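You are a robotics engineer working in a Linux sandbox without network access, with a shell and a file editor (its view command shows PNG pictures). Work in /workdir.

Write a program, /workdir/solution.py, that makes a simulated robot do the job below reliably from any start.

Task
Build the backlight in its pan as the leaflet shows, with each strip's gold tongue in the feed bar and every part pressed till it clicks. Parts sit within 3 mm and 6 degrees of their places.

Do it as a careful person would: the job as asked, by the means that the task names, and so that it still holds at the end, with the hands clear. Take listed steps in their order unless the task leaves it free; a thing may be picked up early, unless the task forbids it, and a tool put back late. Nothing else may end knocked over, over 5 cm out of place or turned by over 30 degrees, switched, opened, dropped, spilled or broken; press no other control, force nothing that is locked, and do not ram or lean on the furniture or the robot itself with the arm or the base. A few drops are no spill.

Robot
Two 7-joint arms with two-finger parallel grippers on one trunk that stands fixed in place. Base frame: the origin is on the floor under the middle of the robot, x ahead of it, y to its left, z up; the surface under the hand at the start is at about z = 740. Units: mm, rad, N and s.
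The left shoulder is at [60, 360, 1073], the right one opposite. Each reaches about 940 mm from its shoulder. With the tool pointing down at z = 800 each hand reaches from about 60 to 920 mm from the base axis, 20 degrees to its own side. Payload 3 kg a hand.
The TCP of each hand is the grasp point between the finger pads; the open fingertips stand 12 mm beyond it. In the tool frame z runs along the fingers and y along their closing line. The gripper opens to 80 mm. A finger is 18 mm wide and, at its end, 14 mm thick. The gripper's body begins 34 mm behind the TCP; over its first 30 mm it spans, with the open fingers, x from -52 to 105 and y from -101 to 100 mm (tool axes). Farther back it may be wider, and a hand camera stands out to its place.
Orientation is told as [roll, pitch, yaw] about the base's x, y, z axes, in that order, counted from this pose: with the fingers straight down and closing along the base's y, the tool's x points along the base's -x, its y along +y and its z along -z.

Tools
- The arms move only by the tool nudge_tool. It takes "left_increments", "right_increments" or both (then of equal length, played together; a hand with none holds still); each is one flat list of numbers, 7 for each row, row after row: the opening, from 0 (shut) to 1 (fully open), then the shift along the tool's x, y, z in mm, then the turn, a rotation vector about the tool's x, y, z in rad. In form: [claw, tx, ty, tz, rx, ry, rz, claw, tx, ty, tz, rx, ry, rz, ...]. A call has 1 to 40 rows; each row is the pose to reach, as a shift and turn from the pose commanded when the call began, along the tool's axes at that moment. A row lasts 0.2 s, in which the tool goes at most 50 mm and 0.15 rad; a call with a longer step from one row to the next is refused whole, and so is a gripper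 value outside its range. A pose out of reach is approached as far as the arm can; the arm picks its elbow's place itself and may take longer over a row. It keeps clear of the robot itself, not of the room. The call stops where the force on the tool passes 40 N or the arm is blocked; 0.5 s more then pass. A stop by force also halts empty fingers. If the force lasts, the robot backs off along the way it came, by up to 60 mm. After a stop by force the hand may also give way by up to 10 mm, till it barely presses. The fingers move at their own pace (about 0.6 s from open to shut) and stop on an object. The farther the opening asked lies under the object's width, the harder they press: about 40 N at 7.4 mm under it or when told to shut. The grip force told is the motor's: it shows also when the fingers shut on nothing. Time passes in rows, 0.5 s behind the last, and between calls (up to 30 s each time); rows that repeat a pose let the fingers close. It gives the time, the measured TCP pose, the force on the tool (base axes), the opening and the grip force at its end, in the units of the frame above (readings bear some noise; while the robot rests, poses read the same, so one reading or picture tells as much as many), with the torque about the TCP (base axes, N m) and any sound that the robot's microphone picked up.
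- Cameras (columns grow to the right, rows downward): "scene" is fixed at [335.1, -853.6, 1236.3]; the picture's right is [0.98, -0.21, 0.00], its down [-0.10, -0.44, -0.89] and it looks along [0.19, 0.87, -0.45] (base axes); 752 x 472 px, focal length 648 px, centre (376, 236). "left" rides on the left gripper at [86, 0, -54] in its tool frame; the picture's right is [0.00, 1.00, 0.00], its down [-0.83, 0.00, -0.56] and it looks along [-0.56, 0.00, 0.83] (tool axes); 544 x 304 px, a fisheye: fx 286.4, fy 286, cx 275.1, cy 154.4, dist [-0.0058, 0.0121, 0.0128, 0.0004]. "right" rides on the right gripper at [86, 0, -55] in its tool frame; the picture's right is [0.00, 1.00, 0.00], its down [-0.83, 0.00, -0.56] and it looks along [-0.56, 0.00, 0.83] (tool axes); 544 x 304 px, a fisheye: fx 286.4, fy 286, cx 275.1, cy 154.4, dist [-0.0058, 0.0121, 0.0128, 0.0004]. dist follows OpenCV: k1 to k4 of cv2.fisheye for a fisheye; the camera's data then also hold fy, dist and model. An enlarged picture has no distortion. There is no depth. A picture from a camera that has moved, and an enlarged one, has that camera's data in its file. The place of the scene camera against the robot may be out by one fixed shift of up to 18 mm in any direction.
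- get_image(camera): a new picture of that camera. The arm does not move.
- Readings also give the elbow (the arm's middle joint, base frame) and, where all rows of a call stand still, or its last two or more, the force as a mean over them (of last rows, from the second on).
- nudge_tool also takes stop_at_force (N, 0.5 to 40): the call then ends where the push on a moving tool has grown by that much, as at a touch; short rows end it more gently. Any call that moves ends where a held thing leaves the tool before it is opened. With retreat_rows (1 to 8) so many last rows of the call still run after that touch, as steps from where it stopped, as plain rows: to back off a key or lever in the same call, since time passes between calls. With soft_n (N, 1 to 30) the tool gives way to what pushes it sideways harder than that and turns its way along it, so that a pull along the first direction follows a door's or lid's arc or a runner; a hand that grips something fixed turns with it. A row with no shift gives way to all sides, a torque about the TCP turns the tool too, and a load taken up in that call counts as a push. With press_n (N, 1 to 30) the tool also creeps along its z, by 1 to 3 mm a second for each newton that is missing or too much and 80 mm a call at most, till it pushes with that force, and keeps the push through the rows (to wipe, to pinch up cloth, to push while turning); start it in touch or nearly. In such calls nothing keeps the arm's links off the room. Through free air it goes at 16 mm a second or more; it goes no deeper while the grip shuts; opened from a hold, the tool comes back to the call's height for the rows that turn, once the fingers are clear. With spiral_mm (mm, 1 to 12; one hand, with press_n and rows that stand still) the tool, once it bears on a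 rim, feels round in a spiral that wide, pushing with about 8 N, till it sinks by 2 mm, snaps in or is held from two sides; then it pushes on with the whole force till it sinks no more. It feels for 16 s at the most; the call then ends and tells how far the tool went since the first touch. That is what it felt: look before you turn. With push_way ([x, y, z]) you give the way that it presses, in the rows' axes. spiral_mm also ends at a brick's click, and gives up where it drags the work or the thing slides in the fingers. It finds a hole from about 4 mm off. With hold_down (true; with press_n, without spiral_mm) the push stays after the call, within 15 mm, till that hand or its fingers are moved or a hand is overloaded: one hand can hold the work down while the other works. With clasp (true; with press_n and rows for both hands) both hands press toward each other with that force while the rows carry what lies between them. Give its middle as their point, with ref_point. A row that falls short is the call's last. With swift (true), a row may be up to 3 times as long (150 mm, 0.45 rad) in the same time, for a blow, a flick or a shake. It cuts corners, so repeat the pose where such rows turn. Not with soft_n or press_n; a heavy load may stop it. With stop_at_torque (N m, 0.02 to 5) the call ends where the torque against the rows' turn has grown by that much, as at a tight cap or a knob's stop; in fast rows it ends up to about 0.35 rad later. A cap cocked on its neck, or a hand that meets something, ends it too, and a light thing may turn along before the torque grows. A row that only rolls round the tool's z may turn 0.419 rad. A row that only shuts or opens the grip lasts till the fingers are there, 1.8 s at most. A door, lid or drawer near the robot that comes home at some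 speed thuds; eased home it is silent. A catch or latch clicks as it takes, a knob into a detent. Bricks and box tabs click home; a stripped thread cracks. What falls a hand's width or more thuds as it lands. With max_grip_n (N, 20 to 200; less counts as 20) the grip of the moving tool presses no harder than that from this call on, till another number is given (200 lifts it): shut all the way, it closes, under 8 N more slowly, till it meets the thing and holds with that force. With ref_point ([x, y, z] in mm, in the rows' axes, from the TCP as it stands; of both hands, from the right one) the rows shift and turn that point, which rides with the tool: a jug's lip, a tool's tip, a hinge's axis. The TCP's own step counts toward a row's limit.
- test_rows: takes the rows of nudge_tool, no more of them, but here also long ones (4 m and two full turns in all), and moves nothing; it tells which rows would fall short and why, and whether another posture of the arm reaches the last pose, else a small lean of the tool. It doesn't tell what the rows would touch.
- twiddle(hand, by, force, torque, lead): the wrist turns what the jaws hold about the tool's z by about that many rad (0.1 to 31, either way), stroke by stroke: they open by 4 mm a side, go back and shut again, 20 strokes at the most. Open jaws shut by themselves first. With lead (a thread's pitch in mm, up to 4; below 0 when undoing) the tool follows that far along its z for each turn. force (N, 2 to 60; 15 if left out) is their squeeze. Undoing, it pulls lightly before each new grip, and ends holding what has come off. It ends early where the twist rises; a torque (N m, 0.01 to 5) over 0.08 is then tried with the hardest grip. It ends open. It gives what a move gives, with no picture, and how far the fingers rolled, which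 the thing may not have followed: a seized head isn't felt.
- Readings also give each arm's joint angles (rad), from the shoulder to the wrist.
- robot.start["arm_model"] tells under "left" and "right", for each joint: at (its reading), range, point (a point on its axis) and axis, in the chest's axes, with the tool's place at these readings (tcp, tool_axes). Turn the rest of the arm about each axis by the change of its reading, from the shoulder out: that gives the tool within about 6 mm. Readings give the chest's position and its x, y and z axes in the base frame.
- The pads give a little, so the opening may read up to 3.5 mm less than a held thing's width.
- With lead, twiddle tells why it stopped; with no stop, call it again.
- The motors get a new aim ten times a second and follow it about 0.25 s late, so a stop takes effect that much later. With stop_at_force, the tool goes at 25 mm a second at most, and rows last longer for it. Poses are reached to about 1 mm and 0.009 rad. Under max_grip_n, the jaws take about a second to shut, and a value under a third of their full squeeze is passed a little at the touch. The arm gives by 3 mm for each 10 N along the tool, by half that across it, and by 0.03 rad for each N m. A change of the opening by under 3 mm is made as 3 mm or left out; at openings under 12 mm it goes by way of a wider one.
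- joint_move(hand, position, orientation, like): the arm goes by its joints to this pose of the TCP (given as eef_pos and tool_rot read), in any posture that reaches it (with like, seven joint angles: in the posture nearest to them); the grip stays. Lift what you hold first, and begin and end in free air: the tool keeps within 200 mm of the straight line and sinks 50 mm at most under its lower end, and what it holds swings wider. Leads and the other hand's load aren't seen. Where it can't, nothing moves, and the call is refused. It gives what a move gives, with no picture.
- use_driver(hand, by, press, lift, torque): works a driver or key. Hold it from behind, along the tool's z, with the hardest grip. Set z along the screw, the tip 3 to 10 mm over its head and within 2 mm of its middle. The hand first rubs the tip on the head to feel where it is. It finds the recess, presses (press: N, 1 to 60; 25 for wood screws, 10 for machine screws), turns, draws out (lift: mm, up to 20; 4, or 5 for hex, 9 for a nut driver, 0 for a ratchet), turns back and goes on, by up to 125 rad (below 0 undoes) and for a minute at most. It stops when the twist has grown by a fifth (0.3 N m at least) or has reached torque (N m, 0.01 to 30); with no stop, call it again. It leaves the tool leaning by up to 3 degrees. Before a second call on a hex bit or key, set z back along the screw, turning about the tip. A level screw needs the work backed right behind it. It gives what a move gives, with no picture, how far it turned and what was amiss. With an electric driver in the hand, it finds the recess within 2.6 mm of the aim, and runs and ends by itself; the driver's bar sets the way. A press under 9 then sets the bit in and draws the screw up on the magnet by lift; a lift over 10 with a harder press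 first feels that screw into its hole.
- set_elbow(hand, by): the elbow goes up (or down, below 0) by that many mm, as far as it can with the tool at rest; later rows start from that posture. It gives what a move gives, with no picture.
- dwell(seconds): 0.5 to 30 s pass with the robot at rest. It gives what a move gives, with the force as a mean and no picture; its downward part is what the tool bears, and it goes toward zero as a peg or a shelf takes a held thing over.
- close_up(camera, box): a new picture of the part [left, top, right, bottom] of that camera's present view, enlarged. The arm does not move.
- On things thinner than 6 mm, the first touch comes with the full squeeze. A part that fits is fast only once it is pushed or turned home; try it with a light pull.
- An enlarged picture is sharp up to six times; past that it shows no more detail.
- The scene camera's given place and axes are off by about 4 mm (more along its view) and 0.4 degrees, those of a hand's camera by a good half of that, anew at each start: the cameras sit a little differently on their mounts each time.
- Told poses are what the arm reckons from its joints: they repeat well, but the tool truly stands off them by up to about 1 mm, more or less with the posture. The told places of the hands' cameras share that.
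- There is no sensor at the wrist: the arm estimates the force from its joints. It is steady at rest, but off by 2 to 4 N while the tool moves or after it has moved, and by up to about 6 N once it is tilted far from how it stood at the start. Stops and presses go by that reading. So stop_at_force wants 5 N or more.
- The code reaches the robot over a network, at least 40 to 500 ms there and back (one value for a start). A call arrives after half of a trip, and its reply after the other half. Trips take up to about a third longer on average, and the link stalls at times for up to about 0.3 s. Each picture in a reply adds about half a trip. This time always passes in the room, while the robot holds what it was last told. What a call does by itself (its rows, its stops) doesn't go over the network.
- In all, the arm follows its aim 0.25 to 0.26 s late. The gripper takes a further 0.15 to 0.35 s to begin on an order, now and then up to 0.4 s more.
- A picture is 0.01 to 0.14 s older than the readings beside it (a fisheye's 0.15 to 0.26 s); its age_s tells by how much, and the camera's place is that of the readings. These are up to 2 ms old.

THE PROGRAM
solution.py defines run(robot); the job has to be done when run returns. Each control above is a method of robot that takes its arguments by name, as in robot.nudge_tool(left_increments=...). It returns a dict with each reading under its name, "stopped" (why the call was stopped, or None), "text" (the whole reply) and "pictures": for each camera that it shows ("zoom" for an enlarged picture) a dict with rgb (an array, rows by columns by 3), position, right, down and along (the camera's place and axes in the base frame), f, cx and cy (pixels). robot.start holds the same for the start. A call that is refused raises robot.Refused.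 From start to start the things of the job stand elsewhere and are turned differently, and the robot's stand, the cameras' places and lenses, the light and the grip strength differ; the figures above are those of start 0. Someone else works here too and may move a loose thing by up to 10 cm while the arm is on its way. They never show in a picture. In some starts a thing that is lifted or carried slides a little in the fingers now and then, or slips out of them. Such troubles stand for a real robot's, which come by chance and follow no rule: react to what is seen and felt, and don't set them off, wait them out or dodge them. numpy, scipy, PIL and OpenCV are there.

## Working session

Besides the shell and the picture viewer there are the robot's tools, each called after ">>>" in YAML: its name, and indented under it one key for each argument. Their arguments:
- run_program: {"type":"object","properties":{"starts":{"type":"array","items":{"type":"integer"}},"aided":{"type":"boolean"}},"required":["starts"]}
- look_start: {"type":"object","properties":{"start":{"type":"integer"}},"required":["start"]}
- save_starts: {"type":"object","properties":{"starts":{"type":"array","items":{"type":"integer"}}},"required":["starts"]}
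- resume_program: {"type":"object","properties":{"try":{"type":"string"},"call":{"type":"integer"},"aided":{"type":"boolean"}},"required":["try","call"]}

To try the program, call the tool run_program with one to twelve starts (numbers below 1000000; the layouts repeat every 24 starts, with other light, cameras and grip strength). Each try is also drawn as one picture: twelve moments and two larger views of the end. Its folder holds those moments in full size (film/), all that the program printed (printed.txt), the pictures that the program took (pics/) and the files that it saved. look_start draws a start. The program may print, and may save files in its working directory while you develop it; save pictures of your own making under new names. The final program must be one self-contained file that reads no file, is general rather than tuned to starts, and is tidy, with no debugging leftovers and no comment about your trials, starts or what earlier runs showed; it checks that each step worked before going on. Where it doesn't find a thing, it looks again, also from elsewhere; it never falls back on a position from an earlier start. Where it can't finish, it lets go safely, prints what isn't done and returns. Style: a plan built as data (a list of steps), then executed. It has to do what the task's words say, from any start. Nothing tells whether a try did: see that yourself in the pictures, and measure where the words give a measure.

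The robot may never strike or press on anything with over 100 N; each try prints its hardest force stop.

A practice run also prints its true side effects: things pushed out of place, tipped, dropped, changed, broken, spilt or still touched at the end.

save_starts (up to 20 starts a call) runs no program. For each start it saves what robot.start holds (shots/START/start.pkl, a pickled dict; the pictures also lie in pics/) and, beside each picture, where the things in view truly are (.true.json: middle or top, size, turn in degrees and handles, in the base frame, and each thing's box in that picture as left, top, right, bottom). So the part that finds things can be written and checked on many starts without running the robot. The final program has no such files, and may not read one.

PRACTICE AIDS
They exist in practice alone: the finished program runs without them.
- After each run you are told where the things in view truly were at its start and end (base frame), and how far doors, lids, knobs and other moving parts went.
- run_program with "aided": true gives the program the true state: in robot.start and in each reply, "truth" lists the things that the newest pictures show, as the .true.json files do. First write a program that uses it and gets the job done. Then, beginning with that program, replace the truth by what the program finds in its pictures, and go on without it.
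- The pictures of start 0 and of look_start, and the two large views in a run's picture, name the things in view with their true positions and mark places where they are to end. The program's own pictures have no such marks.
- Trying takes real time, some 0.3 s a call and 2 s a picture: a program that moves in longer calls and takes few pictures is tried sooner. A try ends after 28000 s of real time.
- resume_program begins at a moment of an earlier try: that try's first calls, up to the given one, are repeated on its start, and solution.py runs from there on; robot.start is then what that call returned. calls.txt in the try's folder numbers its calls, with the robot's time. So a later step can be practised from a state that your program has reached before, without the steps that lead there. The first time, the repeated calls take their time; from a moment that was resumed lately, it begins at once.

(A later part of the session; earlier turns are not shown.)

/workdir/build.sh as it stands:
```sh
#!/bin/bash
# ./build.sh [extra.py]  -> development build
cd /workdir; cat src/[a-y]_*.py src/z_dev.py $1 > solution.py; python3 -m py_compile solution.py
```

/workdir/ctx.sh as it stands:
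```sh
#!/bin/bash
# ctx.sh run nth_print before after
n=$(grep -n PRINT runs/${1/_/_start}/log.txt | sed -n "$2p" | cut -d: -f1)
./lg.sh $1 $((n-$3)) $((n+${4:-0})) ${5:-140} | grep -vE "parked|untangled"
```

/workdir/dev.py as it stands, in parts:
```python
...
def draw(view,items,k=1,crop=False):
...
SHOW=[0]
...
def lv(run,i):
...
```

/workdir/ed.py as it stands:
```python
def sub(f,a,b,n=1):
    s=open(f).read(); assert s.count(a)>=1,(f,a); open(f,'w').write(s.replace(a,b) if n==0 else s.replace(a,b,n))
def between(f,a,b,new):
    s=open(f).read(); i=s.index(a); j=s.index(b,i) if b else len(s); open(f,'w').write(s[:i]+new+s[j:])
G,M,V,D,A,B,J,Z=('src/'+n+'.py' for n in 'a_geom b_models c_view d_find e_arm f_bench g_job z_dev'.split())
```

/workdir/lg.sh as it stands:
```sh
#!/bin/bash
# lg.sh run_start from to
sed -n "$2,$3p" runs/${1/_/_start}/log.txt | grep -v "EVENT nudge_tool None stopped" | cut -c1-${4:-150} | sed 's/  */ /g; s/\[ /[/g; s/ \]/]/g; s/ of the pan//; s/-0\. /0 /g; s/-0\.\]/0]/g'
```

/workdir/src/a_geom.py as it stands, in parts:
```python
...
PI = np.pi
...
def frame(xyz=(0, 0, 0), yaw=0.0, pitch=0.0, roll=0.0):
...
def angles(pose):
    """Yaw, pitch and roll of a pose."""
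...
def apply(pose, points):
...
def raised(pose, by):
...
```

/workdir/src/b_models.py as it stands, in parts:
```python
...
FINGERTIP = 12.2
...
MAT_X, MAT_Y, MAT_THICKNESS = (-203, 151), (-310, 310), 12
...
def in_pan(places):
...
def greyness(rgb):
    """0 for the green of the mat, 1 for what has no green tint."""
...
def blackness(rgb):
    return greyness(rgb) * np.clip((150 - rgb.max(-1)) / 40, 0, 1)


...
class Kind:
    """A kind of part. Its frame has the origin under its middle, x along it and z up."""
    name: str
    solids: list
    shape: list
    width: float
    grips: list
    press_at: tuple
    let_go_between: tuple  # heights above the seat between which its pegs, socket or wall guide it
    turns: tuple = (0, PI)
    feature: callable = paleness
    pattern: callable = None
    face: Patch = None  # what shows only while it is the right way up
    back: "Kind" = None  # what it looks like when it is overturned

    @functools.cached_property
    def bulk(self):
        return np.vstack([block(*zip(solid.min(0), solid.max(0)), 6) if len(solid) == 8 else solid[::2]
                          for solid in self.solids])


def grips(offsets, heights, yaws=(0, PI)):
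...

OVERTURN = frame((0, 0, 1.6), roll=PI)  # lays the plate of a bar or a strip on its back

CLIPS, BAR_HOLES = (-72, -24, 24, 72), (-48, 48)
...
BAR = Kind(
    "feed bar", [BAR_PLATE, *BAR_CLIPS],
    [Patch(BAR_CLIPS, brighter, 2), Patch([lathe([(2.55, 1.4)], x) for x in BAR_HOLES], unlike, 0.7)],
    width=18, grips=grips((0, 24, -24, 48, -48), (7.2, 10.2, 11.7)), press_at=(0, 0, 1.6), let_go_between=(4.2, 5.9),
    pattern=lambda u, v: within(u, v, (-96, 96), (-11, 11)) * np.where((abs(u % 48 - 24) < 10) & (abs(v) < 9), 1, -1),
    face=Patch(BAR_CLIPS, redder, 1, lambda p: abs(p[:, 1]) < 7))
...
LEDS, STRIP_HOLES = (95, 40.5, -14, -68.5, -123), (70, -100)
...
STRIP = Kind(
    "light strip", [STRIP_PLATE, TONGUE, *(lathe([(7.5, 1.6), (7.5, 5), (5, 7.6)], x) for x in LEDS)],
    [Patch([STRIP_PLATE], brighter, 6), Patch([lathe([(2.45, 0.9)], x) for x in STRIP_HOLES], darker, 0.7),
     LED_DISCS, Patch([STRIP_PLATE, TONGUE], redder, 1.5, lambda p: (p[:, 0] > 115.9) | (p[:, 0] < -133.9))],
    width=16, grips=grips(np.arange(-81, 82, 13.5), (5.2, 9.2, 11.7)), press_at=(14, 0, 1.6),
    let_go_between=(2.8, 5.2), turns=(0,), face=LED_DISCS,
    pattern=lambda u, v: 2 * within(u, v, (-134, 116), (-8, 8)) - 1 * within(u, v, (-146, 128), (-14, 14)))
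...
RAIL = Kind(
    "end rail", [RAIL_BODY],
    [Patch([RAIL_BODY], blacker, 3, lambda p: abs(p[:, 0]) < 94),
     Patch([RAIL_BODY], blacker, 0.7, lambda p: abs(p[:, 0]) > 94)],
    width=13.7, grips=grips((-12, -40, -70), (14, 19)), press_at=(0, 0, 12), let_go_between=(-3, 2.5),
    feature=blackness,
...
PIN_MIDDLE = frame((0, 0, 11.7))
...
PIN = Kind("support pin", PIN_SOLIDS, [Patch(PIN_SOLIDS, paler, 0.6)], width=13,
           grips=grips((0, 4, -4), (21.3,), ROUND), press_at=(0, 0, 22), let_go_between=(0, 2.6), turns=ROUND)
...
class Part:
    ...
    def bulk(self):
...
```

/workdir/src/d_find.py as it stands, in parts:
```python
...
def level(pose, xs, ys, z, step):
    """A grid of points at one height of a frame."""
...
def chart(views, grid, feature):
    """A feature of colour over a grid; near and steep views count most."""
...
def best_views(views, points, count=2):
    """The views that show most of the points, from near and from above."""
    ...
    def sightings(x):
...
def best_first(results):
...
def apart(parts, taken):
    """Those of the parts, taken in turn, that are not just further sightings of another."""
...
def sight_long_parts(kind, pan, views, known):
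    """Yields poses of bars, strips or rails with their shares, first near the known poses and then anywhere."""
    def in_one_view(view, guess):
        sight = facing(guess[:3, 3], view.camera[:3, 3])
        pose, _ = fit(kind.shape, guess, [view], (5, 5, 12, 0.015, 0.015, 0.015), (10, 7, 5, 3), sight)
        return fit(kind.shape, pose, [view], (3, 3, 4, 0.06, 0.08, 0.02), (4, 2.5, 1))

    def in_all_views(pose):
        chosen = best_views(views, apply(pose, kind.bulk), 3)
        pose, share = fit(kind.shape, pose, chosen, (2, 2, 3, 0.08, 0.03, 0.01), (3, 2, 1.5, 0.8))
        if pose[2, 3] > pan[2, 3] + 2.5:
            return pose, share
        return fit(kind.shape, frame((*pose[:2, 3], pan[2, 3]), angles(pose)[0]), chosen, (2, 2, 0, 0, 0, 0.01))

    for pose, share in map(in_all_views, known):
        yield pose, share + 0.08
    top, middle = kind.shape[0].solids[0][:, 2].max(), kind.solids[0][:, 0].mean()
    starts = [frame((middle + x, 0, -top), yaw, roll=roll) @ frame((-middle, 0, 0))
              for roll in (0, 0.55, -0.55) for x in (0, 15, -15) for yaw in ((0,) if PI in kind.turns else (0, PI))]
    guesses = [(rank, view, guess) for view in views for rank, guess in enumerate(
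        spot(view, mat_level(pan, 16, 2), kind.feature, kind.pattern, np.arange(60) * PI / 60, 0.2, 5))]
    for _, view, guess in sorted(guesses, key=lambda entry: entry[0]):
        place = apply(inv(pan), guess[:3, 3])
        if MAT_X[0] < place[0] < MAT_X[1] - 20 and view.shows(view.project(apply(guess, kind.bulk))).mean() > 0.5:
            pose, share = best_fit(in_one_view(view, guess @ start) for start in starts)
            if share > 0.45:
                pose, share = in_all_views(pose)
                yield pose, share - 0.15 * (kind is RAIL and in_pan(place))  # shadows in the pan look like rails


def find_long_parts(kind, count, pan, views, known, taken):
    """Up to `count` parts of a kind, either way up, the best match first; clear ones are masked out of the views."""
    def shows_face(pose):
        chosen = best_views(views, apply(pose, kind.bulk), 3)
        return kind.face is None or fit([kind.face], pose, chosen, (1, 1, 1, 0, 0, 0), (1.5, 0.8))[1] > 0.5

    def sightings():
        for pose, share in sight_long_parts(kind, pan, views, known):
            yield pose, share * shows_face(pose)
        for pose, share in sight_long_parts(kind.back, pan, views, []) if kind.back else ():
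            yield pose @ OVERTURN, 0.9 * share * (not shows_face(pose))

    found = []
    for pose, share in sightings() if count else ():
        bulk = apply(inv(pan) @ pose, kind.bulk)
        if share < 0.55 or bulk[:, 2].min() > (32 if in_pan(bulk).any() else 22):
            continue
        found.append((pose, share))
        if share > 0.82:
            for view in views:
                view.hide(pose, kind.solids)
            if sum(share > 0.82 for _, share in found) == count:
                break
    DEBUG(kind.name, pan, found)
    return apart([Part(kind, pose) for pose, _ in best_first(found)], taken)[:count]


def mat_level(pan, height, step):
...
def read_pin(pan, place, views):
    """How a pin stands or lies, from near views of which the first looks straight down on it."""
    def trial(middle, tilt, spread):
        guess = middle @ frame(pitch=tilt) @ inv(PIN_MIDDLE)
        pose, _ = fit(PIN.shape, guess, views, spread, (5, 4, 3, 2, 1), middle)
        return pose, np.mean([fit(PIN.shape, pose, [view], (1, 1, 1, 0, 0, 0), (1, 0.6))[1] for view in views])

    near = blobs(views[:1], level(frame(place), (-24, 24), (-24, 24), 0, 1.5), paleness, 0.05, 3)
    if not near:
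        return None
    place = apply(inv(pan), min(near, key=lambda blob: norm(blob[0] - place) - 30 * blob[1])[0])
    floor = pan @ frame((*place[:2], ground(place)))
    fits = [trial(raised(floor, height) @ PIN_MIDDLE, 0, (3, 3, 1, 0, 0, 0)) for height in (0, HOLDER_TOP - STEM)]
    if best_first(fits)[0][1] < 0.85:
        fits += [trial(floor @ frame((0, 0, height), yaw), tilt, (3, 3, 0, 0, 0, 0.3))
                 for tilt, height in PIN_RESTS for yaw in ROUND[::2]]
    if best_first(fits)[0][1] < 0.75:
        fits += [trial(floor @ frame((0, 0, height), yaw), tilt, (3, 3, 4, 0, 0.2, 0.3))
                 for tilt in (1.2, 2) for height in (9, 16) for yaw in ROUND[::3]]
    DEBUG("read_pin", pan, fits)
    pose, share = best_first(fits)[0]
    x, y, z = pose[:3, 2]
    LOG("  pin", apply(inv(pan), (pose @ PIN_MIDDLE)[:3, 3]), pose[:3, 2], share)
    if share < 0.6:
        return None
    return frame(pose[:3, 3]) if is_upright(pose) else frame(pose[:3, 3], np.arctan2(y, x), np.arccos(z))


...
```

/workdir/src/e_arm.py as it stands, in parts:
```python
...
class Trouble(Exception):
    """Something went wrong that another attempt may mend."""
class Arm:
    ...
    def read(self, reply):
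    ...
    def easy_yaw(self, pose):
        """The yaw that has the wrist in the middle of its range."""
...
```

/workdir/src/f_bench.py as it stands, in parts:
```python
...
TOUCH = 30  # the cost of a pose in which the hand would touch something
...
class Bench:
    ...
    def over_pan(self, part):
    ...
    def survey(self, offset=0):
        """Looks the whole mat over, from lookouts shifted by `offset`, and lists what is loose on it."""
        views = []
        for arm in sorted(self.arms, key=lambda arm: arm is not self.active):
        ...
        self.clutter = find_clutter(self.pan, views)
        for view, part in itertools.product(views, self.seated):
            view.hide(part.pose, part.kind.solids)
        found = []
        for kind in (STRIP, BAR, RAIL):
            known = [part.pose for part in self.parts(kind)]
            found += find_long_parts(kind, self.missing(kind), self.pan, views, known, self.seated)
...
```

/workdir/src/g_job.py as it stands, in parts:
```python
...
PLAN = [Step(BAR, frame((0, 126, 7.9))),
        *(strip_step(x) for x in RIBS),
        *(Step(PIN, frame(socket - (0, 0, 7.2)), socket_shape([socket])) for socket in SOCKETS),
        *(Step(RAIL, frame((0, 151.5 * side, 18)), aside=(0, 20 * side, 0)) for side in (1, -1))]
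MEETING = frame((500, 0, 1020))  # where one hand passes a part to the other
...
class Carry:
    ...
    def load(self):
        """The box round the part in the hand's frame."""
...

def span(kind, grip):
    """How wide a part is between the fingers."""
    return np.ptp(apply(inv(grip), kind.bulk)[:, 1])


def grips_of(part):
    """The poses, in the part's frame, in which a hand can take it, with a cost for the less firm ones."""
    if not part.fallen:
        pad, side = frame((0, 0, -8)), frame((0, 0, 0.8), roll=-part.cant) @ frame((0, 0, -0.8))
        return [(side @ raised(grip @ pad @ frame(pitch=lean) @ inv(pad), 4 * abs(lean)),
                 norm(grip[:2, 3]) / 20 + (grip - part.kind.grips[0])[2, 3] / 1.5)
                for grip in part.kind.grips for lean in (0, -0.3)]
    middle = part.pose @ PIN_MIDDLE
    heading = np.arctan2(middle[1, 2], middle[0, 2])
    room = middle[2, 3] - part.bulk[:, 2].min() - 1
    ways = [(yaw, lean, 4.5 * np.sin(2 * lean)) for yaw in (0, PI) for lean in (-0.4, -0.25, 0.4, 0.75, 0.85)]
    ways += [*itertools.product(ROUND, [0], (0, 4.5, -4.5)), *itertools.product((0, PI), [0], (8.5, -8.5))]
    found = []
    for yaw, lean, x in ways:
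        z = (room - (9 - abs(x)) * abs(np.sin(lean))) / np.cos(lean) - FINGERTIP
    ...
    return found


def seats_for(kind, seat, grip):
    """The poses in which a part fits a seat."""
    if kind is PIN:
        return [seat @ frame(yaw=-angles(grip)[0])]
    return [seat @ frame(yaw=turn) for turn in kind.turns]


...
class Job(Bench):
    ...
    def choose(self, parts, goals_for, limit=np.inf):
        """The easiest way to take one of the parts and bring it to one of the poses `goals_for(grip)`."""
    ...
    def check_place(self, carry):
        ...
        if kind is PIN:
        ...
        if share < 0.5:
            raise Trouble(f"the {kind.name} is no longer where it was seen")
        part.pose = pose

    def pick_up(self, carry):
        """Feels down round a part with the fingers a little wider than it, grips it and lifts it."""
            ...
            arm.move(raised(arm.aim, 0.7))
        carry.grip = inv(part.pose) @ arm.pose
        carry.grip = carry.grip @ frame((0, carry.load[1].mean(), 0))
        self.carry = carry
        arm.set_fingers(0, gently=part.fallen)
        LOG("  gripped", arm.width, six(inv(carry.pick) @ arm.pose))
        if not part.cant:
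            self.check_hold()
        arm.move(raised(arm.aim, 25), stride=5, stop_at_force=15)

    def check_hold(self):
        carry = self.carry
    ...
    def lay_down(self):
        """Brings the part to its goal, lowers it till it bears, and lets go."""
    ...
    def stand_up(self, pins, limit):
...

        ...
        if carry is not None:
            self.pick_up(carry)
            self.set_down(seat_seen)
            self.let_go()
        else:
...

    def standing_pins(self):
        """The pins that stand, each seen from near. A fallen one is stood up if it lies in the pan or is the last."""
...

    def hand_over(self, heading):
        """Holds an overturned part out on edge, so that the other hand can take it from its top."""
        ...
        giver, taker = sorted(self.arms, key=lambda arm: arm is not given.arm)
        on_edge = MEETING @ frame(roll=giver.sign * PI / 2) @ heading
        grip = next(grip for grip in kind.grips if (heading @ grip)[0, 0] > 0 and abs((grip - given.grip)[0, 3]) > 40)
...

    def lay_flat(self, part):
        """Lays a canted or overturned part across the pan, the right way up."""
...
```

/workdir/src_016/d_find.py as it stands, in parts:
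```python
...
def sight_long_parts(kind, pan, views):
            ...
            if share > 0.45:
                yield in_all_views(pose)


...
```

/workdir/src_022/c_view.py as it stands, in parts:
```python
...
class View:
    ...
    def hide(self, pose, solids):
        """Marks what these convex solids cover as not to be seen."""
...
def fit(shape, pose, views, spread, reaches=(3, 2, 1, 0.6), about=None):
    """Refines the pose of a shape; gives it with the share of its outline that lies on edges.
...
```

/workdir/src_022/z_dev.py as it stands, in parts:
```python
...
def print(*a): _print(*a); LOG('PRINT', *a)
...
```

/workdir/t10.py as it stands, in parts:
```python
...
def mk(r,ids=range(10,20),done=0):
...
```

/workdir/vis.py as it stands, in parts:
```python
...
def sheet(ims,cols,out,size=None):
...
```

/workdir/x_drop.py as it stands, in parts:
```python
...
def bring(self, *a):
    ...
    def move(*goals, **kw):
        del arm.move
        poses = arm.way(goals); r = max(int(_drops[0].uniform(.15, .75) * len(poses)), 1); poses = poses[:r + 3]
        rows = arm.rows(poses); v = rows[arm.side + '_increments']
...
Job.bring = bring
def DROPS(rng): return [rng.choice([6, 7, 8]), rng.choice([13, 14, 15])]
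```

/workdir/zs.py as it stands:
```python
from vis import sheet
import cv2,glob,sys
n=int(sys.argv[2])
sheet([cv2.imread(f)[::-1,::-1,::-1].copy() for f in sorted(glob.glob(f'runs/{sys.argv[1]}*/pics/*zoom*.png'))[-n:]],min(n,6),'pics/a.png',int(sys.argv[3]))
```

>>> resume_program:
  try: "028_start147"
  call: 254

```text
start 147: the program ran to its end; ended at 545 s after 54 calls; force stops 0; side effects: none; picture: runs/029_start147/film.png
truly, at the start (base frame, mm): green feed bar middle [319.0, 140.0, 769.0], turned 0.0 degrees; short light strip middle [489.0, 204.0, 768.0], turned 0.0 degrees; short light strip middle [489.0, 250.0, 768.0], turned -180.0 degrees; short light strip middle [489.0, 296.0, 768.0], turned 0.0 degrees; short light strip middle [489.0, -184.0, 768.0], turned -180.0 degrees; white support pin middle [358.0, 142.0, 763.0], turned -28.0 degrees; white support pin middle [334.0, 8.0, 763.0], turned -62.0 degrees; white support pin middle [345.0, -33.0, 763.0], turned 90.0 degrees; white support pin middle [292.0, -53.0, 763.0], turned 176.0 degrees; white support pin middle [364.0, -95.0, 763.0], turned -89.0 degrees; black end rail middle [487.0, -232.0, 758.0], turned -90.0 degrees; black end rail middle [487.0, -278.0, 758.0], turned -90.0 degrees; screen care caddy middle [502.0, 435.0, 755.0], turned -90.0 degrees; backlight leaflet middle [732.0, 10.0, 885.0], turned -90.0 degrees; green polish jar middle [322.0, 362.0, 769.0], turned -90.0 degrees; red screen brush middle [318.0, 422.0, 785.0], turned -90.0 degrees
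truly, at the end (base frame, mm): green feed bar middle [484.0, 137.0, 765.0], turned 90.0 degrees; short light strip middle [412.0, 8.0, 768.0], turned -90.0 degrees; short light strip middle [460.0, 8.0, 768.0], turned -90.0 degrees; short light strip middle [556.0, 9.0, 768.0], turned -90.0 degrees; short light strip middle [508.0, 9.0, 768.0], turned -90.0 degrees; white support pin middle [441.0, 115.0, 762.0], turned 90.0 degrees; white support pin middle [334.0, 8.0, 763.0], turned -62.0 degrees; white support pin middle [345.0, -33.0, 763.0], turned 90.0 degrees; white support pin middle [292.0, -53.0, 763.0], turned 176.0 degrees; white support pin middle [364.0, -95.0, 763.0], turned -89.0 degrees; black end rail middle [487.0, -232.0, 758.0], turned -90.0 degrees; black end rail middle [487.0, -278.0, 758.0], turned -90.0 degrees; backlight pan middle [484.0, 11.0, 765.0], turned -90.0 degrees; green job board middle [557.0, 10.0, 752.0], turned -90.0 degrees; green polish jar middle [322.0, 362.0, 769.0], turned -90.0 degrees; red screen brush middle [318.0, 422.0, 785.0], turned -90.0 degrees
14 stopped at 14.3 width 0.0 lifted 0.0
13.2 stopped at 14.4 width 0.0 lifted 0.0
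12.4 stopped at 14.1 width 0.0 lifted 0.0
11.5 stopped at 14.1 width 0.0 lifted 0.0
10.5 stopped at 15.7 width 0.0 lifted 0.0
seated 5 real 84 cpu 2
```

```bash
cd /workdir; python3 zs.py 029 12 260
```

```text
(no output)
```

View /workdir/pics/a.png

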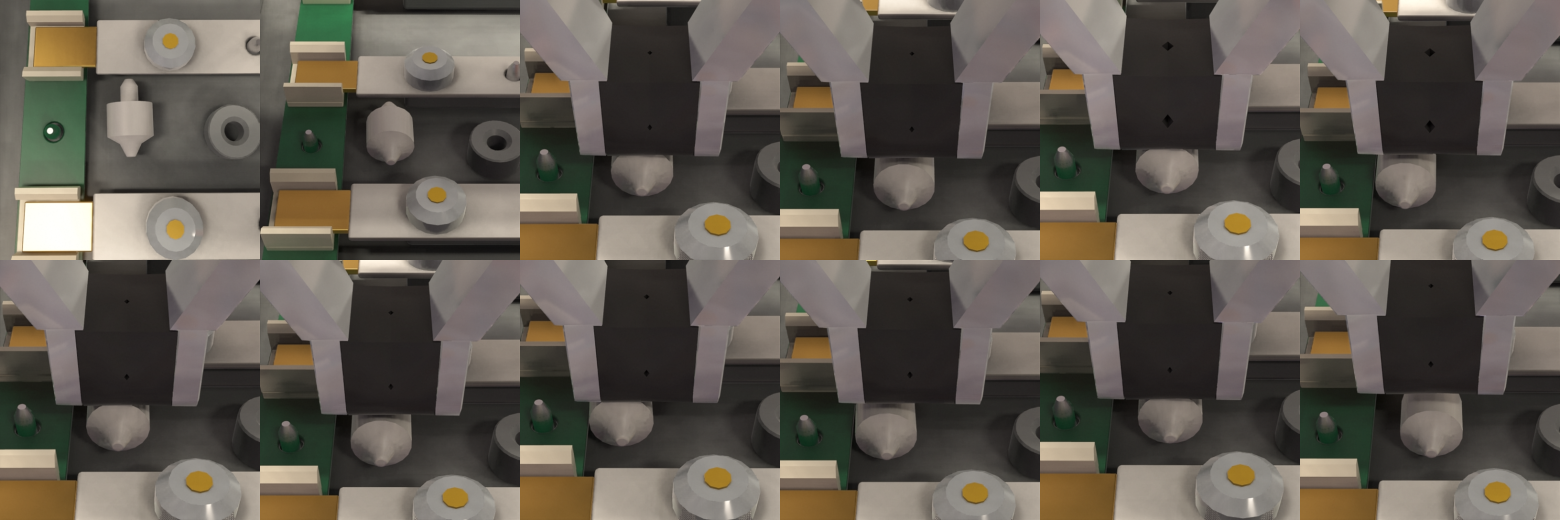

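```bash
cd /workdir; export OMP_NUM_THREADS=1 OPENBLAS_NUM_THREADS=1; for s in 145 153; do ./ctx.sh 028_$s 3 4 0 200; done; ./ctx.sh 028_165 1 4 0; ./ctx.sh 028_165 2 4 0; grep survey runs/028_start165/log.txt | head -2 | cut -c1-120; grep -c . /dev/null; ls runs/028_start165/film | head -20 | tr '\n' ' '
```

```text
[v89 c482] survey rail(1,-288,0) rail(-13,308,25)
[v89 c482] end rail at (0, 152)
[v89 c482] option 6.89 left [-12. 12.01] [-24.62 308.76 39.22 0. 0.] [-85.62 139.09 267.77 0. 0]
[v90 c485] pre [-4.52 1.66 1.53 0.04 -0.4 -1.8] 0.29
[v90 c485] PRINT end rail at (0, 152): the end rail is no longer where it was seen
[v89 c493] end rail at (0, 152)
[v89 c494] option 8.96 left [-12. 11.22] [-25.05 314.59 41.41 0.01 0.03] [-185.2 -60.81 268.76 0. 0]
[v90 c497] pre [-2.76 2.14 -1.29 0.14 -3.81 -3.75] 0.3
[v90 c497] PRINT end rail at (0, 152): the end rail is no longer where it was seen
[v28 c144] pre [0.17 -0.22 -0.11 -0.18 -1.2 -0.83] 0.88
[v28 c153] at [-0.06 -0.92 -0.1 2.86 -2.21 0.61]
[v28 c154] gripped 14.8 [-0.1 -0.18 -0.9 0 -2. 0]
[v28 c156] PRINT light strip at (-24, -2): the left arm was stopped in row 9 (left hand): the held thing left the tool; the comma
[v40 c208] light strip at (-72, -2)
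[v40 c208] option 57.96 left [40.5 5.2] [40.62 171.37 17.16 -3.12 0.06] [-72. 38.5 16.7 -1.57 0]
[v41 c212] pre [-0.04 0.06 -0.45 -0.39 -0.62 0.64] 0.99
[v41 c217] at [-0.92 1.5 19.27 2.66 1.71 -5.95]
[v41 c217] PRINT light strip at (-72, -2): the fingers met something on their way down to the light strip
[v19 c42] survey trip(4,194,13) trip(4,-194,13) trip(4,286,13) trip(4,240,12)  bar(-166,130,13) rail(2,-242,0) rail(2,-2
[v38 c179] survey trip(6,191,13) trip(1,170,10) rail(1,-241,0) rail(0,-288,0)  pin(-135,-268,0)  pin(-158,-102,0)  pin(-
0
00_0s.png 01_31s.png 02_57s.png 03_107s.png 04_137s.png 05_174s.png 06_217s.png 07_271s.png 08_347s.png 09_457s.png 10_569s.png 11_671s.png 
```

```bash
cd /workdir; export OMP_NUM_THREADS=1 OPENBLAS_NUM_THREADS=1; cat t18.py; cat > t19.py <<'E'
from dev import *
import sys
ims=[]
for a in sys.argv[1:]:
    run,i=a.split(':'); i=int(i); V=[lv(run,k) for k in range(i-9,i+1)]; pan=V[-1].pan; SHOW[0]=8
    seated=[Part(s.kind,pan@s.seat) for s in PLAN[:10]]
    for v in V:
        for p in seated: v.hide(p.pose,p.kind.solids)
    ims+=[draw(V[3],[]),draw(V[9],[])]
    find_long_parts(RAIL,2,pan,V,[],seated)
sheet(ims,4,'pics/a.png',390)
E
python3 t19.py 028_145:89 028_153:89
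```

```text
from dev import *
import sys
SHOW[0]=7
for a in sys.argv[1:]:
    r,e,n=a.split(':'); e=int(e); n=int(n); V=[lv(r,i) for i in range(e-9,e+1)]; pan=V[0].pan; t=time.time()
    S=[Part(s.kind,pan@s.seat) for s in PLAN[:5-n]]
    for v in V:
        for p in S: v.hide(p.pose,p.kind.solids)
    P=find_long_parts(STRIP,n,pan,V,[],S); print(a,len(P),round(time.time()-t))
end rail [2 -288 0] [0 0 0] 0.79 | [2 -288 0] [0 0 0] 0.79 | [2 -288 0] [0 0 0] 0.78 | [0 141 16] [0 1 -5] 0.59
end rail [10 -290 0] [176 0 0] 0.94 | [-13 315 27] [1 2 38] 0.71 | [-1 141 19] [0 2 -4] 0.68 | [0 145 21] [0 1 34] 0.64 | [-7 -288 0] [176 0 0] 0.55
```

View /workdir/pics/a.png

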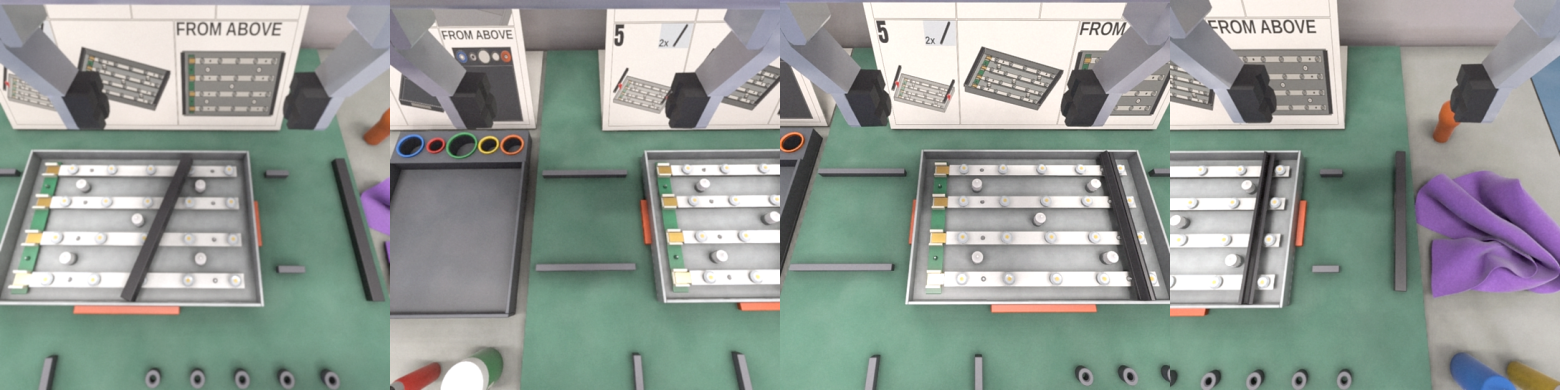

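```bash
cd /workdir; export OMP_NUM_THREADS=1 OPENBLAS_NUM_THREADS=1; python3 - <<'E'
from ed import *
sub(M,"    turns: tuple = (0, PI)\n","    knobs: tuple = ()  # grips on a clip or a lens, which need no room beside the part\n    turns: tuple = (0, PI)\n")
sub(M,'''OVERTURN = frame(''','''def knob_grips(places):
    return [frame((x, y, 2.3 + FINGERTIP), yaw) for x in places for y in (0, 3, -3) for yaw in (PI / 2, -PI / 2)]


OVERTURN = frame(''')
sub(M,"    width=18, grips=grips((0, 24, -24, 48, -48), (7.2, 10.2, 11.7)), press_at=(0, 0, 1.6), let_go_between=(4.2, 5.9),\n",
"    width=18, grips=grips((0, 24, -24, 48, -48, 72, -72), (7.2, 10.2, 11.7)), knobs=knob_grips(CLIPS),\n    press_at=(0, 0, 1.6), let_go_between=(4.2, 5.9),\n")
sub(M,'''    width=16, grips=grips(np.arange(-81, 82, 13.5), (5.2, 9.2, 11.7)), press_at=(14, 0, 1.6),
    let_go_between=(2.8, 5.2),''','''    width=16, grips=grips(np.arange(-108, 109, 13.5), (5.2, 9.2, 11.7)), knobs=knob_grips(LEDS[:4]),
    press_at=(14, 0, 1.6), let_go_between=(2.8, 5.2),''')
sub(J,'''def span(kind, grip):
    """How wide a part is between the fingers."""
    return np.ptp(apply(inv(grip), kind.bulk)[:, 1])
''','''def by_knob(kind, grip):
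    return bool(kind.knobs) and abs(grip[0, 1]) > 0.7


def span(kind, grip):
    """How wide a part is between the fingers."""
    return kind.width + 1 if by_knob(kind, grip) else np.ptp(apply(inv(grip), kind.bulk)[:, 1])
''')
between(J,"def grips_of(part):","    middle = part.pose @ PIN_MIDDLE",'''def grips_of(part):
    """The poses, in the part's frame, in which a hand can take it, with a cost for the less firm ones."""
    if part.fallen:
        return fallen_pin_grips(part)
    pad, side = frame((0, 0, -8)), frame((0, 0, 0.8), roll=-part.cant) @ frame((0, 0, -0.8))
    across = [(side @ raised(grip @ pad @ frame(pitch=lean) @ inv(pad), 4 * abs(lean)),
               norm(grip[:2, 3]) / 20 + (grip - part.kind.grips[0])[2, 3] / 1.5)
              for grip in part.kind.grips for lean in (0, -0.3)]
    return across + [(grip, 5 + abs(grip[:2, 3]) @ (0.05, 0.5)) for grip in part.kind.knobs if not part.overturned]


def fallen_pin_grips(part):
    """Grips with the fingertips just above the ground: leaning ones along the pin, upright ones from all sides."""
''')
sub(J,'''    """The poses in which a part fits a seat."""''','''    """The poses in which a part fits a seat, if it is held firmly enough to be set in."""''')
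sub(J,"    return [seat @ frame(yaw=turn) for turn in kind.turns]","    return [seat @ frame(yaw=turn) for turn in kind.turns if abs(grip[0, 3]) < 85 and not by_knob(kind, grip)]")
sub(J,'''        carry.grip = inv(part.pose) @ arm.pose
        carry.grip = carry.grip @ frame((0, carry.load[1].mean(), 0))
''','''        carry.grip = inv(part.pose) @ arm.pose @ frame((0, (inv(arm.pose) @ carry.pick)[1, 3], 0))
''')
sub(J,'''        if not part.cant:
            self.check_hold()
''','''        if not part.cant:
            self.check_hold()
        elif not (part.overturned or by_knob(kind, carry.grip)):  # the fingers square it up
            part.pose, carry.grip = part.pose @ frame(roll=-part.cant), frame(roll=part.cant) @ carry.grip
''')
sub(J,'''            raise Trouble(f"the {kind.name} is no longer''','''            self.loose.remove(part)
            raise Trouble(f"the {kind.name} is no longer''')
sub(J,"    def hand_over(self, heading):","    def hand_over(self):")
sub(J,"        on_edge = MEETING","        heading = frame(yaw=PI * (given.grip[0, 0] < 0))\n        on_edge = MEETING")
between(J,"    def lay_flat(self, part):","        self.pick_up(carry)\n        clicks, seat",'''    def lay_flat(self, parts):
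        """Lays one of the bars or strips that are canted, overturned or hemmed in across the pan, face up."""
        carry = self.choose(parts, lambda grip: [MEETING @ inv(grip)])
        if carry is None:
            raise Trouble(f"no hand gets at the {parts[0].kind.name}")
        self.pick_up(carry)
        if carry.part.overturned:
            self.hand_over()
        carry, spot = self.carry, self.pan @ frame((0, 38, 26 if carry.part.kind is STRIP else 11.3))
        turn = angles(spot @ carry.grip)[0] - carry.arm.easy_yaw(spot)
        carry.goal = spot @ frame(yaw=PI * (np.cos(turn) < 0))
        carry.part.pose = carry.goal.copy()
        self.lay_down()
        return carry.part

    def next_parts(self, kind):
        """The parts to choose from: what lies in the pan or on top of others has to go first."""
        if kind is PIN:
            return self.standing_pins()
        ranks = {part: part.bulk[:, 2].mean() + 12 * self.over_pan(part) for part in self.parts(kind)}
        return [part for part, rank in ranks.items() if rank > max(ranks.values()) - 4]

    def prepare(self, step):
        """How a part gets to the seat of a step; where none lies ready for that, one is first made ready."""
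        parts, seats = self.next_parts(step.kind), functools.partial(seats_for, step.kind, self.pan @ step.seat)
        if not parts:
            raise Trouble(f"no {step.kind.name} is to be seen")
        if step.kind in (BAR, STRIP):
            carry = (self.choose([part for part in parts if not part.cant], seats, TOUCH)
                     or self.choose([self.lay_flat(parts)], seats))
        else:
            carry = self.choose(parts, seats)
        if carry is None:
            raise Trouble(f"no hand gets the {step.kind.name} to its seat")
        return carry

    def install(self, step):
        carry = self.prepare(step)
''')
sub(B,'''        for view, part in itertools.product(views, self.seated):
            view.hide(part.pose, part.kind.solids)
        found = []
        for kind in (STRIP, BAR, RAIL):
''','''        found = []
        for kind in (RAIL, STRIP, BAR):
            for view, part in itertools.product(views, self.seated):
                if (part.kind is RAIL) == (kind is RAIL):  # black and pale parts are not taken for each other
                    view.hide(part.pose, part.kind.solids)
''')
sub(D,'''        bulk = apply(inv(pan) @ pose, kind.bulk)
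        if share < 0.55 or bulk[:, 2].min() > (32 if in_pan(bulk).any() else 22):
''','''        highest = 33 if in_pan(apply(inv(pan) @ pose, kind.bulk)).any() else 23
        if share < 0.55 or (pose - pan)[2, 3] > highest:
''')
sub('t19.py',"        for p in seated: v.hide(p.pose,p.kind.solids)","        pass")
E
python3 t19.py 028_145:89 028_153:89; grep -h "   pin \[" runs/0{18,20,22,28}*/log.txt | awk '{print int($NF*20)/20}' | sort -n | uniq -c | tr '\n' ' '; echo; grep -h option runs/0{18,20,28}*/log.txt -B1 | grep -A1 "strip\|feed bar" | grep option | awk '{print int($4/3)*3}' | sort -n | uniq -c | tr '\n' ' '; cat t17.py
```

```text
end rail [2 -288 0] [0 0 0] 0.79 | [2 -288 0] [0 0 0] 0.79 | [2 -288 0] [0 0 0] 0.78
end rail [10 -290 0] [176 0 0] 0.94 | [-7 -288 0] [176 0 0] 0.55
      1 0.05       1 0.1       6 0.15      24 0.2      16 0.25      40 0.3      21 0.35       9 0.4       9 0.45       9 0.5       5 0.55       2 0.6       1 0.7       4 0.75      21 0.8      33 0.85      55 0.9     222 0.95     180 1 
      4 0      39 3      58 6       8 9       1 54       6 57       3 60       1 108 from t10 import *
import re
def surveys(r): return [int(m[1]) for l in open(rd(r)+'/log.txt') if (m:=re.match(r'\[v(\d+) c\d+\] survey',l))]
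import dev; dev.LOG=lambda *a:None
SHOW[0]=0
_f=dev.fit
def f(shape,*a,**k):
    r=_f(shape,*a,**k)
    if shape==[BAR.face]: print("%.2f"%r[1],end=" ")
    return r
dev.fit=f
for r in sys.argv[1:]:
  for e in surveys(r)[:2][-1:]:
    t=time.time(); j=mk(r,range(e-9,e+1),2*(r=='018_99'))
    print(r,e,round(time.time()-t),*[p.kind.name[-3:]+'(%.0f,%.0f,%.1f%s)'%(*(inv(j.pan)@p.pose)[:3,3],'O'*int(p.overturned)) for p in j.loose if p.kind in(BAR,STRIP)])
```

```bash
cd /workdir; export OMP_NUM_THREADS=1 OPENBLAS_NUM_THREADS=1; cat > t20.py <<'E'
from dev import *
for run,i,p in (('028_145',89,(-3,-37,31,-19)),('028_153',89,(0,-109,28,1))):
    V=[lv(run,k) for k in range(i-9,i+1)]; pan=V[-1].pan; T=pan@frame(p[:3],np.radians(p[3]))
    for v in V:
        c,s=v.chart(level(T,(-80,80),(-4,4),0,2))
        if s.mean()>.5:
            g=spot(v,mat_level(pan,16,2),RAIL.feature,RAIL.pattern,np.arange(60)*PI/60,0.2,5)
            print(np.median(c[s],0), fit(RAIL.shape,raised(T,-12),[v],(3,3,1,.02,.02,.02))[1], [tuple(int(a) for a in (inv(pan)@x)[:2,3]) for x in g])
# rail tops on the mat
o=[]
for d in sorted(glob.glob('runs/02[08]_*')):
    run=d[5:].replace('start',''); 
    for k in range(10,20):
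        v=lv(run,k); c,s=v.chart(level(v.pan,(-60,60),(-291,-285),12,2))
        if s.mean()>.9 and greyness(np.median(c[s],0))>.8: o.append(np.median(c[s].max(-1)))
print(np.percentile(o,[0,10,50,90,100]))
E
python3 t20.py
```

```text
[55.58 52.2  54.57] 0.7056928034371643 [(53, -32), (7, -50), (-41, -36), (-27, -22), (-227, -4)]
[58.37 54.83 57.26] 0.7495721009841677 [(95, -92), (179, -133), (-227, -26), (-105, -308), (18, -36)]
[58.79 55.47 57.97] 0.7311578947368421 [(1, -282), (7, 147), (7, -144), (93, 61), (93, -88)]
[68.63 64.9  67.39] 0.7644736842105263 [(1, -288), (93, -58), (1, -314), (27, -36), (233, -179)]
[78.24 74.34 76.85] 0.6180451127819548 [(95, 99), (-227, 23), (8, 141), (-32, -26), (-225, 235)]
[67.19 63.69 65.62] 0.30573684210526314 [(7, -147), (7, 143), (93, -62), (29, 305), (167, 337)]
[53.43 50.66 52.69] 0.796 [(5, -146), (92, 58), (7, 144), (5, -116), (33, 306)]
[38.33 35.44 37.15] 0.4900695134061569 [(8, -50), (-21, -114), (-227, -8), (55, -31), (-85, -62)]
[32.28 29.4  30.87] 0.5424736842105263 [(94, -63), (10, -112), (-227, -29), (-227, -294), (-59, -282)]
[40.4  37.57 39.23] 0.34400000000000003 [(11, -286), (12, 148), (94, 62), (7, -146), (234, -61)]
[46.38 43.21 44.21] 0.7424736842105264 [(8, -288), (95, -61), (6, -110), (-1, -316), (232, -182)]
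[45.95 50.56 63.7  72.13 79.18]
```

```bash
cd /workdir; export OMP_NUM_THREADS=1 OPENBLAS_NUM_THREADS=1; python3 - <<'E'
from ed import *
sub(M,"np.clip((150 - rgb.max(-1)) / 40, 0, 1)","np.clip((125 - rgb.max(-1)) / 65, 0, 1)")
E
python3 t19.py 028_145:89 028_153:89; cat > t21.py <<'E'
from dev import *
import dev,sys
def DEBUG(name,pan,found):
    P=apart([Part(RAIL,p) for p,s in best_first(found)],[]); S={id(p):s for p,s in found}
    print(*['(%d,%d,%d)%.2f'%(*(inv(pan)@p.pose)[:3,3],S[id(p.pose)]) for p in P[:3]],end=' | ')
dev.DEBUG=DEBUG
for k,d in enumerate(sorted(glob.glob('runs/02[08]_*'))):
    run=d[5:].replace('start',''); V=[lv(run,k) for k in range(10,20)]
    find_long_parts(RAIL,2,V[-1].pan,V,[],[])
    if k%3==2: print()
E
python3 t21.py
```

```text
end rail [2 -288 0] [0 0 0] 0.79 | [2 -288 0] [0 0 0] 0.79 | [2 -288 0] [0 0 0] 0.78
end rail [10 -290 0] [176 0 0] 0.94
(1,-242,0)0.97 (0,-288,0)0.95 (-11,310,19)0.66 | (1,-241,0)0.88 (1,-287,0)0.87 | (1,-241,0)0.86 (-85,-282,0)0.78 (44,311,15)0.64 | 
(0,-242,0)0.88 (0,-287,0)0.82 | (2,-240,0)0.95 (2,-287,0)0.94 | (1,-242,0)0.98 (1,-287,0)0.92 | 
(1,-240,0)0.87 (1,-287,0)0.82 (48,313,9)0.58 | (1,-287,0)0.96 (1,-240,0)0.96 | (2,-288,0)0.95 (2,-242,0)0.90 (18,311,15)0.65 | 
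(1,-243,0)0.98 (1,-289,0)0.94 | (2,-287,0)0.95 (2,-241,0)0.93 (44,311,16)0.59 | (2,-240,0)0.89 (2,-286,0)0.82 | 
(3,-288,0)0.93 (4,-242,0)0.83 (45,311,16)0.69 | (1,-241,0)0.86 (1,-288,0)0.85 | (2,-241,0)0.96 (80,-278,0)0.91 | 
(1,-288,0)0.91 (1,-242,0)0.91 (34,314,5)0.64 | (48,-241,0)0.87 (1,-287,0)0.73 | (2,-242,0)0.97 (-84,-283,0)0.94 | 
(11,-289,0)0.98 (0,-232,0)0.95 (31,312,10)0.63 | (3,-241,0)0.95 (3,-287,0)0.95 (-12,310,19)0.70 | (1,-242,0)0.97 (1,-288,0)0.96 | 
(-12,-290,0)0.96 (81,-250,0)0.95 (18,311,14)0.64 | (3,-287,0)0.90 (3,-241,0)0.90 (29,312,12)0.72 | (2,-242,0)0.93 (2,-288,0)0.92 | 
```

```bash
cd /workdir; export OMP_NUM_THREADS=1 OPENBLAS_NUM_THREADS=1; python3 - <<'E'
from ed import *
between(D,"                pose, share = in_all_views(pose)\n","\n\ndef find_long_parts","                yield in_all_views(pose)\n")
sub(D,'''        highest = 33 if in_pan(apply(inv(pan) @ pose, kind.bulk)).any() else 23
        if share < 0.55 or (pose - pan)[2, 3] > highest:
''','''        local = inv(pan) @ pose
        highest = 33 if in_pan(apply(local, kind.bulk)).any() else 23 if abs(local[1, 3]) < MAT_Y[1] - 7 else 2
        if share < 0.55 or local[2, 3] > highest:
''')
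E
python3 t19.py 028_145:89 028_153:89; python3 t21.py | tr '|' '\n' | awk 'NF>2{print $3} NF==1{print "ONE",$0}' | tr '\n' ' '
```

```text
end rail [2 -288 0] [0 0 0] 0.79 | [2 -288 0] [0 0 0] 0.79 | [2 -288 0] [0 0 0] 0.78 | [-3 -39 20] [161 -1 24] 0.68 | [0 145 21] [0 0 36] 0.68 | [89 56 12] [90 0 1] 0.63 | [90 -57 10] [89 1 1] 0.60 | [80 54 24] [90 0 27] 0.60
end rail [10 -290 0] [176 0 0] 0.94 | [-1 -109 17] [1 0 23] 0.64 | [-1 -146 22] [0 0 -32] 0.62 | [3 -109 12] [1 0 27] 0.60 | [-1 -110 14] [0 -2 31] 0.58 | [83 -55 20] [90 0 26] 0.56
(95,55,5)0.69 
```

```bash
cd /workdir; export OMP_NUM_THREADS=1 OPENBLAS_NUM_THREADS=1; cat > t21.py <<'E'
from dev import *
import dev,sys
def DEBUG(name,pan,found):
    P=apart([Part(RAIL,p) for p,s in best_first(found)],[]); S={id(p):s for p,s in found}
    print(*['(%d,%d)%.2f/%.2f'%(*(inv(pan)@p.pose)[:2,3],S[id(p.pose)],chart(V,level(p.pose,(-80,80),(-3,4),9,3),blackness).mean()) for p in P[:6]],end=' | ')
dev.DEBUG=DEBUG
for run,e in [('028_145',89),('028_153',89),('028_145',100),('028_153',100)]+[(d[5:].replace('start',''),19) for d in sorted(glob.glob('runs/028_*'))]:
    V=[lv(run,k) for k in range(e-9,e+1)]
    find_long_parts(RAIL,2,V[-1].pan,copy.deepcopy(V),[],[])
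E
python3 t21.py
```

```text
(2,-288)0.79/0.88 (-3,-39)0.68/0.94 (0,144)0.68/0.31 (88,55)0.63/0.63 (90,-56)0.60/0.68 (0,-141)0.57/0.42 | (10,-289)0.94/0.89 (0,-108)0.64/0.98 (0,-145)0.62/0.42 (82,-55)0.56/0.71 | (1,-288)0.90/0.88 (-3,-39)0.69/0.90 (0,-144)0.59/0.33 (81,-53)0.57/0.81 | (10,-289)0.96/0.86 (0,-108)0.74/0.97 (0,-145)0.65/0.38 (85,-53)0.58/0.84 | (3,-288)0.93/0.89 (4,-242)0.83/0.88 | (1,-241)0.86/0.91 (1,-288)0.85/0.92 | (2,-241)0.96/0.85 (80,-278)0.91/0.97 | (1,-288)0.91/0.87 (1,-242)0.91/0.85 | (48,-241)0.87/0.94 (1,-287)0.73/0.83 (95,55)0.69/0.45 | (2,-242)0.97/0.86 (-84,-283)0.94/0.64 | (11,-289)0.98/0.92 (0,-232)0.95/0.85 | (3,-241)0.95/0.91 (3,-287)0.95/0.93 | (1,-242)0.97/0.94 (1,-288)0.96/0.95 | (-12,-290)0.96/0.85 (81,-250)0.95/0.99 | (3,-287)0.90/0.90 (3,-241)0.90/0.88 | (2,-242)0.93/0.88 (2,-288)0.92/0.90 | 
```

```bash
cd /workdir; export OMP_NUM_THREADS=1 OPENBLAS_NUM_THREADS=1; python3 - <<'E'
from ed import *
between(D,"    def shows_face(pose):","    def sightings():\n        for pose",'''    def shows_face(pose):
        if kind.face is None:
            return chart(views, level(pose, (-80, 80), (-3, 4), 9, 3), kind.feature).mean() > 0.5
        chosen = best_views(views, apply(pose, kind.bulk), 3)
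        return fit([kind.face], pose, chosen, (1, 1, 1, 0, 0, 0), (1.5, 0.8))[1] > 0.5

''')
sub(D,"    if share < 0.6:\n        return None","    if share < 0.66:\n        return None")
s=open('x_drop.py').read()
s=s[:s.index('def DROPS')]+'''def DROPS(rng): return [rng.choice([1, 1, 2]), rng.choice([4, 5]), rng.choice([7, 8])]
del PLAN[5:]
'''
s=s.replace('uniform(.15, .75)','uniform(.2, .8)')
open('x_drop2.py','w').write(s.replace('del PLAN[5:]','_achieve = Job.achieve\nJob.achieve = lambda self, step: step in PLAN[:5] and _achieve(self, step)'))
E
cat t10.py | head -30; python3 t17.py 018_99 020_135 020_142 028_165 028_146
```

```text
from dev import *
import sys
class Fake:
    class Refused(Exception): pass
    def __init__(s,n): s.start=pickle.load(open(f'shots/{n}/start.pkl','rb'))
    def test_rows(s,**k): return {'text':'every row is in reach'}
def mk(r,ids=range(10,20),done=0):
    j=Job(Fake(int(r.split('_')[1])%24),PLAN); V=[lv(r,i) for i in ids]; j.pan=V[0].pan; j.done=PLAN[:done]
    it=iter(V); j.view_from=lambda *a: next(it); j.travel=lambda *a,**k:None
    for a in j.arms: a.untangle=lambda:None
    j.survey(); return j
if __name__=='__main__':
  for r in sys.argv[1:]:
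    j=mk(r)
    for st in PLAN:
        t=time.time(); P=j.parts(PIN) if st.kind is PIN else j.next_parts(st.kind)
        if st is PLAN[9]:
            for xyz,h,tilt in (((-144.8,-28.5,6.5),.4,PI/2),((-215.5,-225.8,-5.5),2.14,PI/2),((-219.6,-134,-5.5),3.12,PI/2),((-185,-199,8.2),1,2.34),((4,-76,9.5),3.1,PI/2),((50,-67,11),-1.57,2.34),((-104.6,-100,6.5),1.57,PI/2),((-175,240,6.5),0.2,PI/2)):
                P[0].pose=j.pan@frame(xyz,h,tilt)@inv(PIN_MIDDLE); j.pick_up=j.set_down=j.let_go=lambda *a:None; j.lay_down=lambda:print('   relay',end=' ')
                t=time.time(); j.stand_up(P); print(round(time.time()-t,1))
            j.loose.remove(P[0]); continue
        c=j.choose(P,functools.partial(seats_for,st.kind,j.pan@st.seat)); c.part.pose=c.goal; j.loose.remove(c.part); j.done.append(st)
        if time.time()-t>1.5: print(time.time()-t)
018_99 34 31 rip(4,194,12.4) rip(4,240,12.3) rip(7,-139,31.8O)
0.79 020_135 34 35 rip(3,244,12.6) rip(12,169,14.0) rip(72,-2,12.1) rip(2,198,13.3) bar(-0,126,9.2)
0.94 020_142 34 40 rip(3,-193,12.0) rip(8,198,21.1O) rip(72,-2,13.5) bar(0,126,8.6)
0.75 028_165 38 19 rip(1,170,9.7) rip(6,191,12.7) rip(24,-2,12.5) rip(72,-2,12.5) bar(-0,126,9.5)
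0.94 028_146 30 17 rip(4,-194,12.6) rip(4,240,12.4) rip(4,194,12.5) rip(4,286,12.5) bar(-21,122,21.1)
```

```bash
cd /workdir; export OMP_NUM_THREADS=1 OPENBLAS_NUM_THREADS=1; python3 - <<'E'
from t10 import *
j=mk('028_165',range(29,39),3)
j.loose=[p for p in j.loose if not(p.kind is STRIP and (inv(j.pan)@p.pose)[1,3]>180)]
def pu(c): j.carry=c
j.pick_up=pu; j.lay_down=lambda:print('relay',angles(j.carry.put))
t=time.time(); j.prepare(PLAN[3]); print(time.time()-t)
E
./build.sh x_drop2.py
```

```text
  pan [-0.86 -0.58  0.    0.    0.    5.9 ] 0.78
survey rail(1,-241,0) rail(0,-288,0) trip(1,170,10) trip(6,191,13)  pin(-135,-268,0)  pin(-158,-102,0)  pin(-196,107,0)  pin(-201,68,0)  pin(-198,-55,0)
  option 7.72 left [-14.   14.5] [-13.41 171.62  23.28  -1.56  -0.11] [ 15.32  -9.73 268.07   0.    -0.  ]
relay [-1.56 -0.    0.  ]
  option 3.19 right [27.   5.2] [27.   38.   31.2   0.01 -0.  ] [-24.    25.    16.7    1.58  -0.  ]
0.8144834041595459
```

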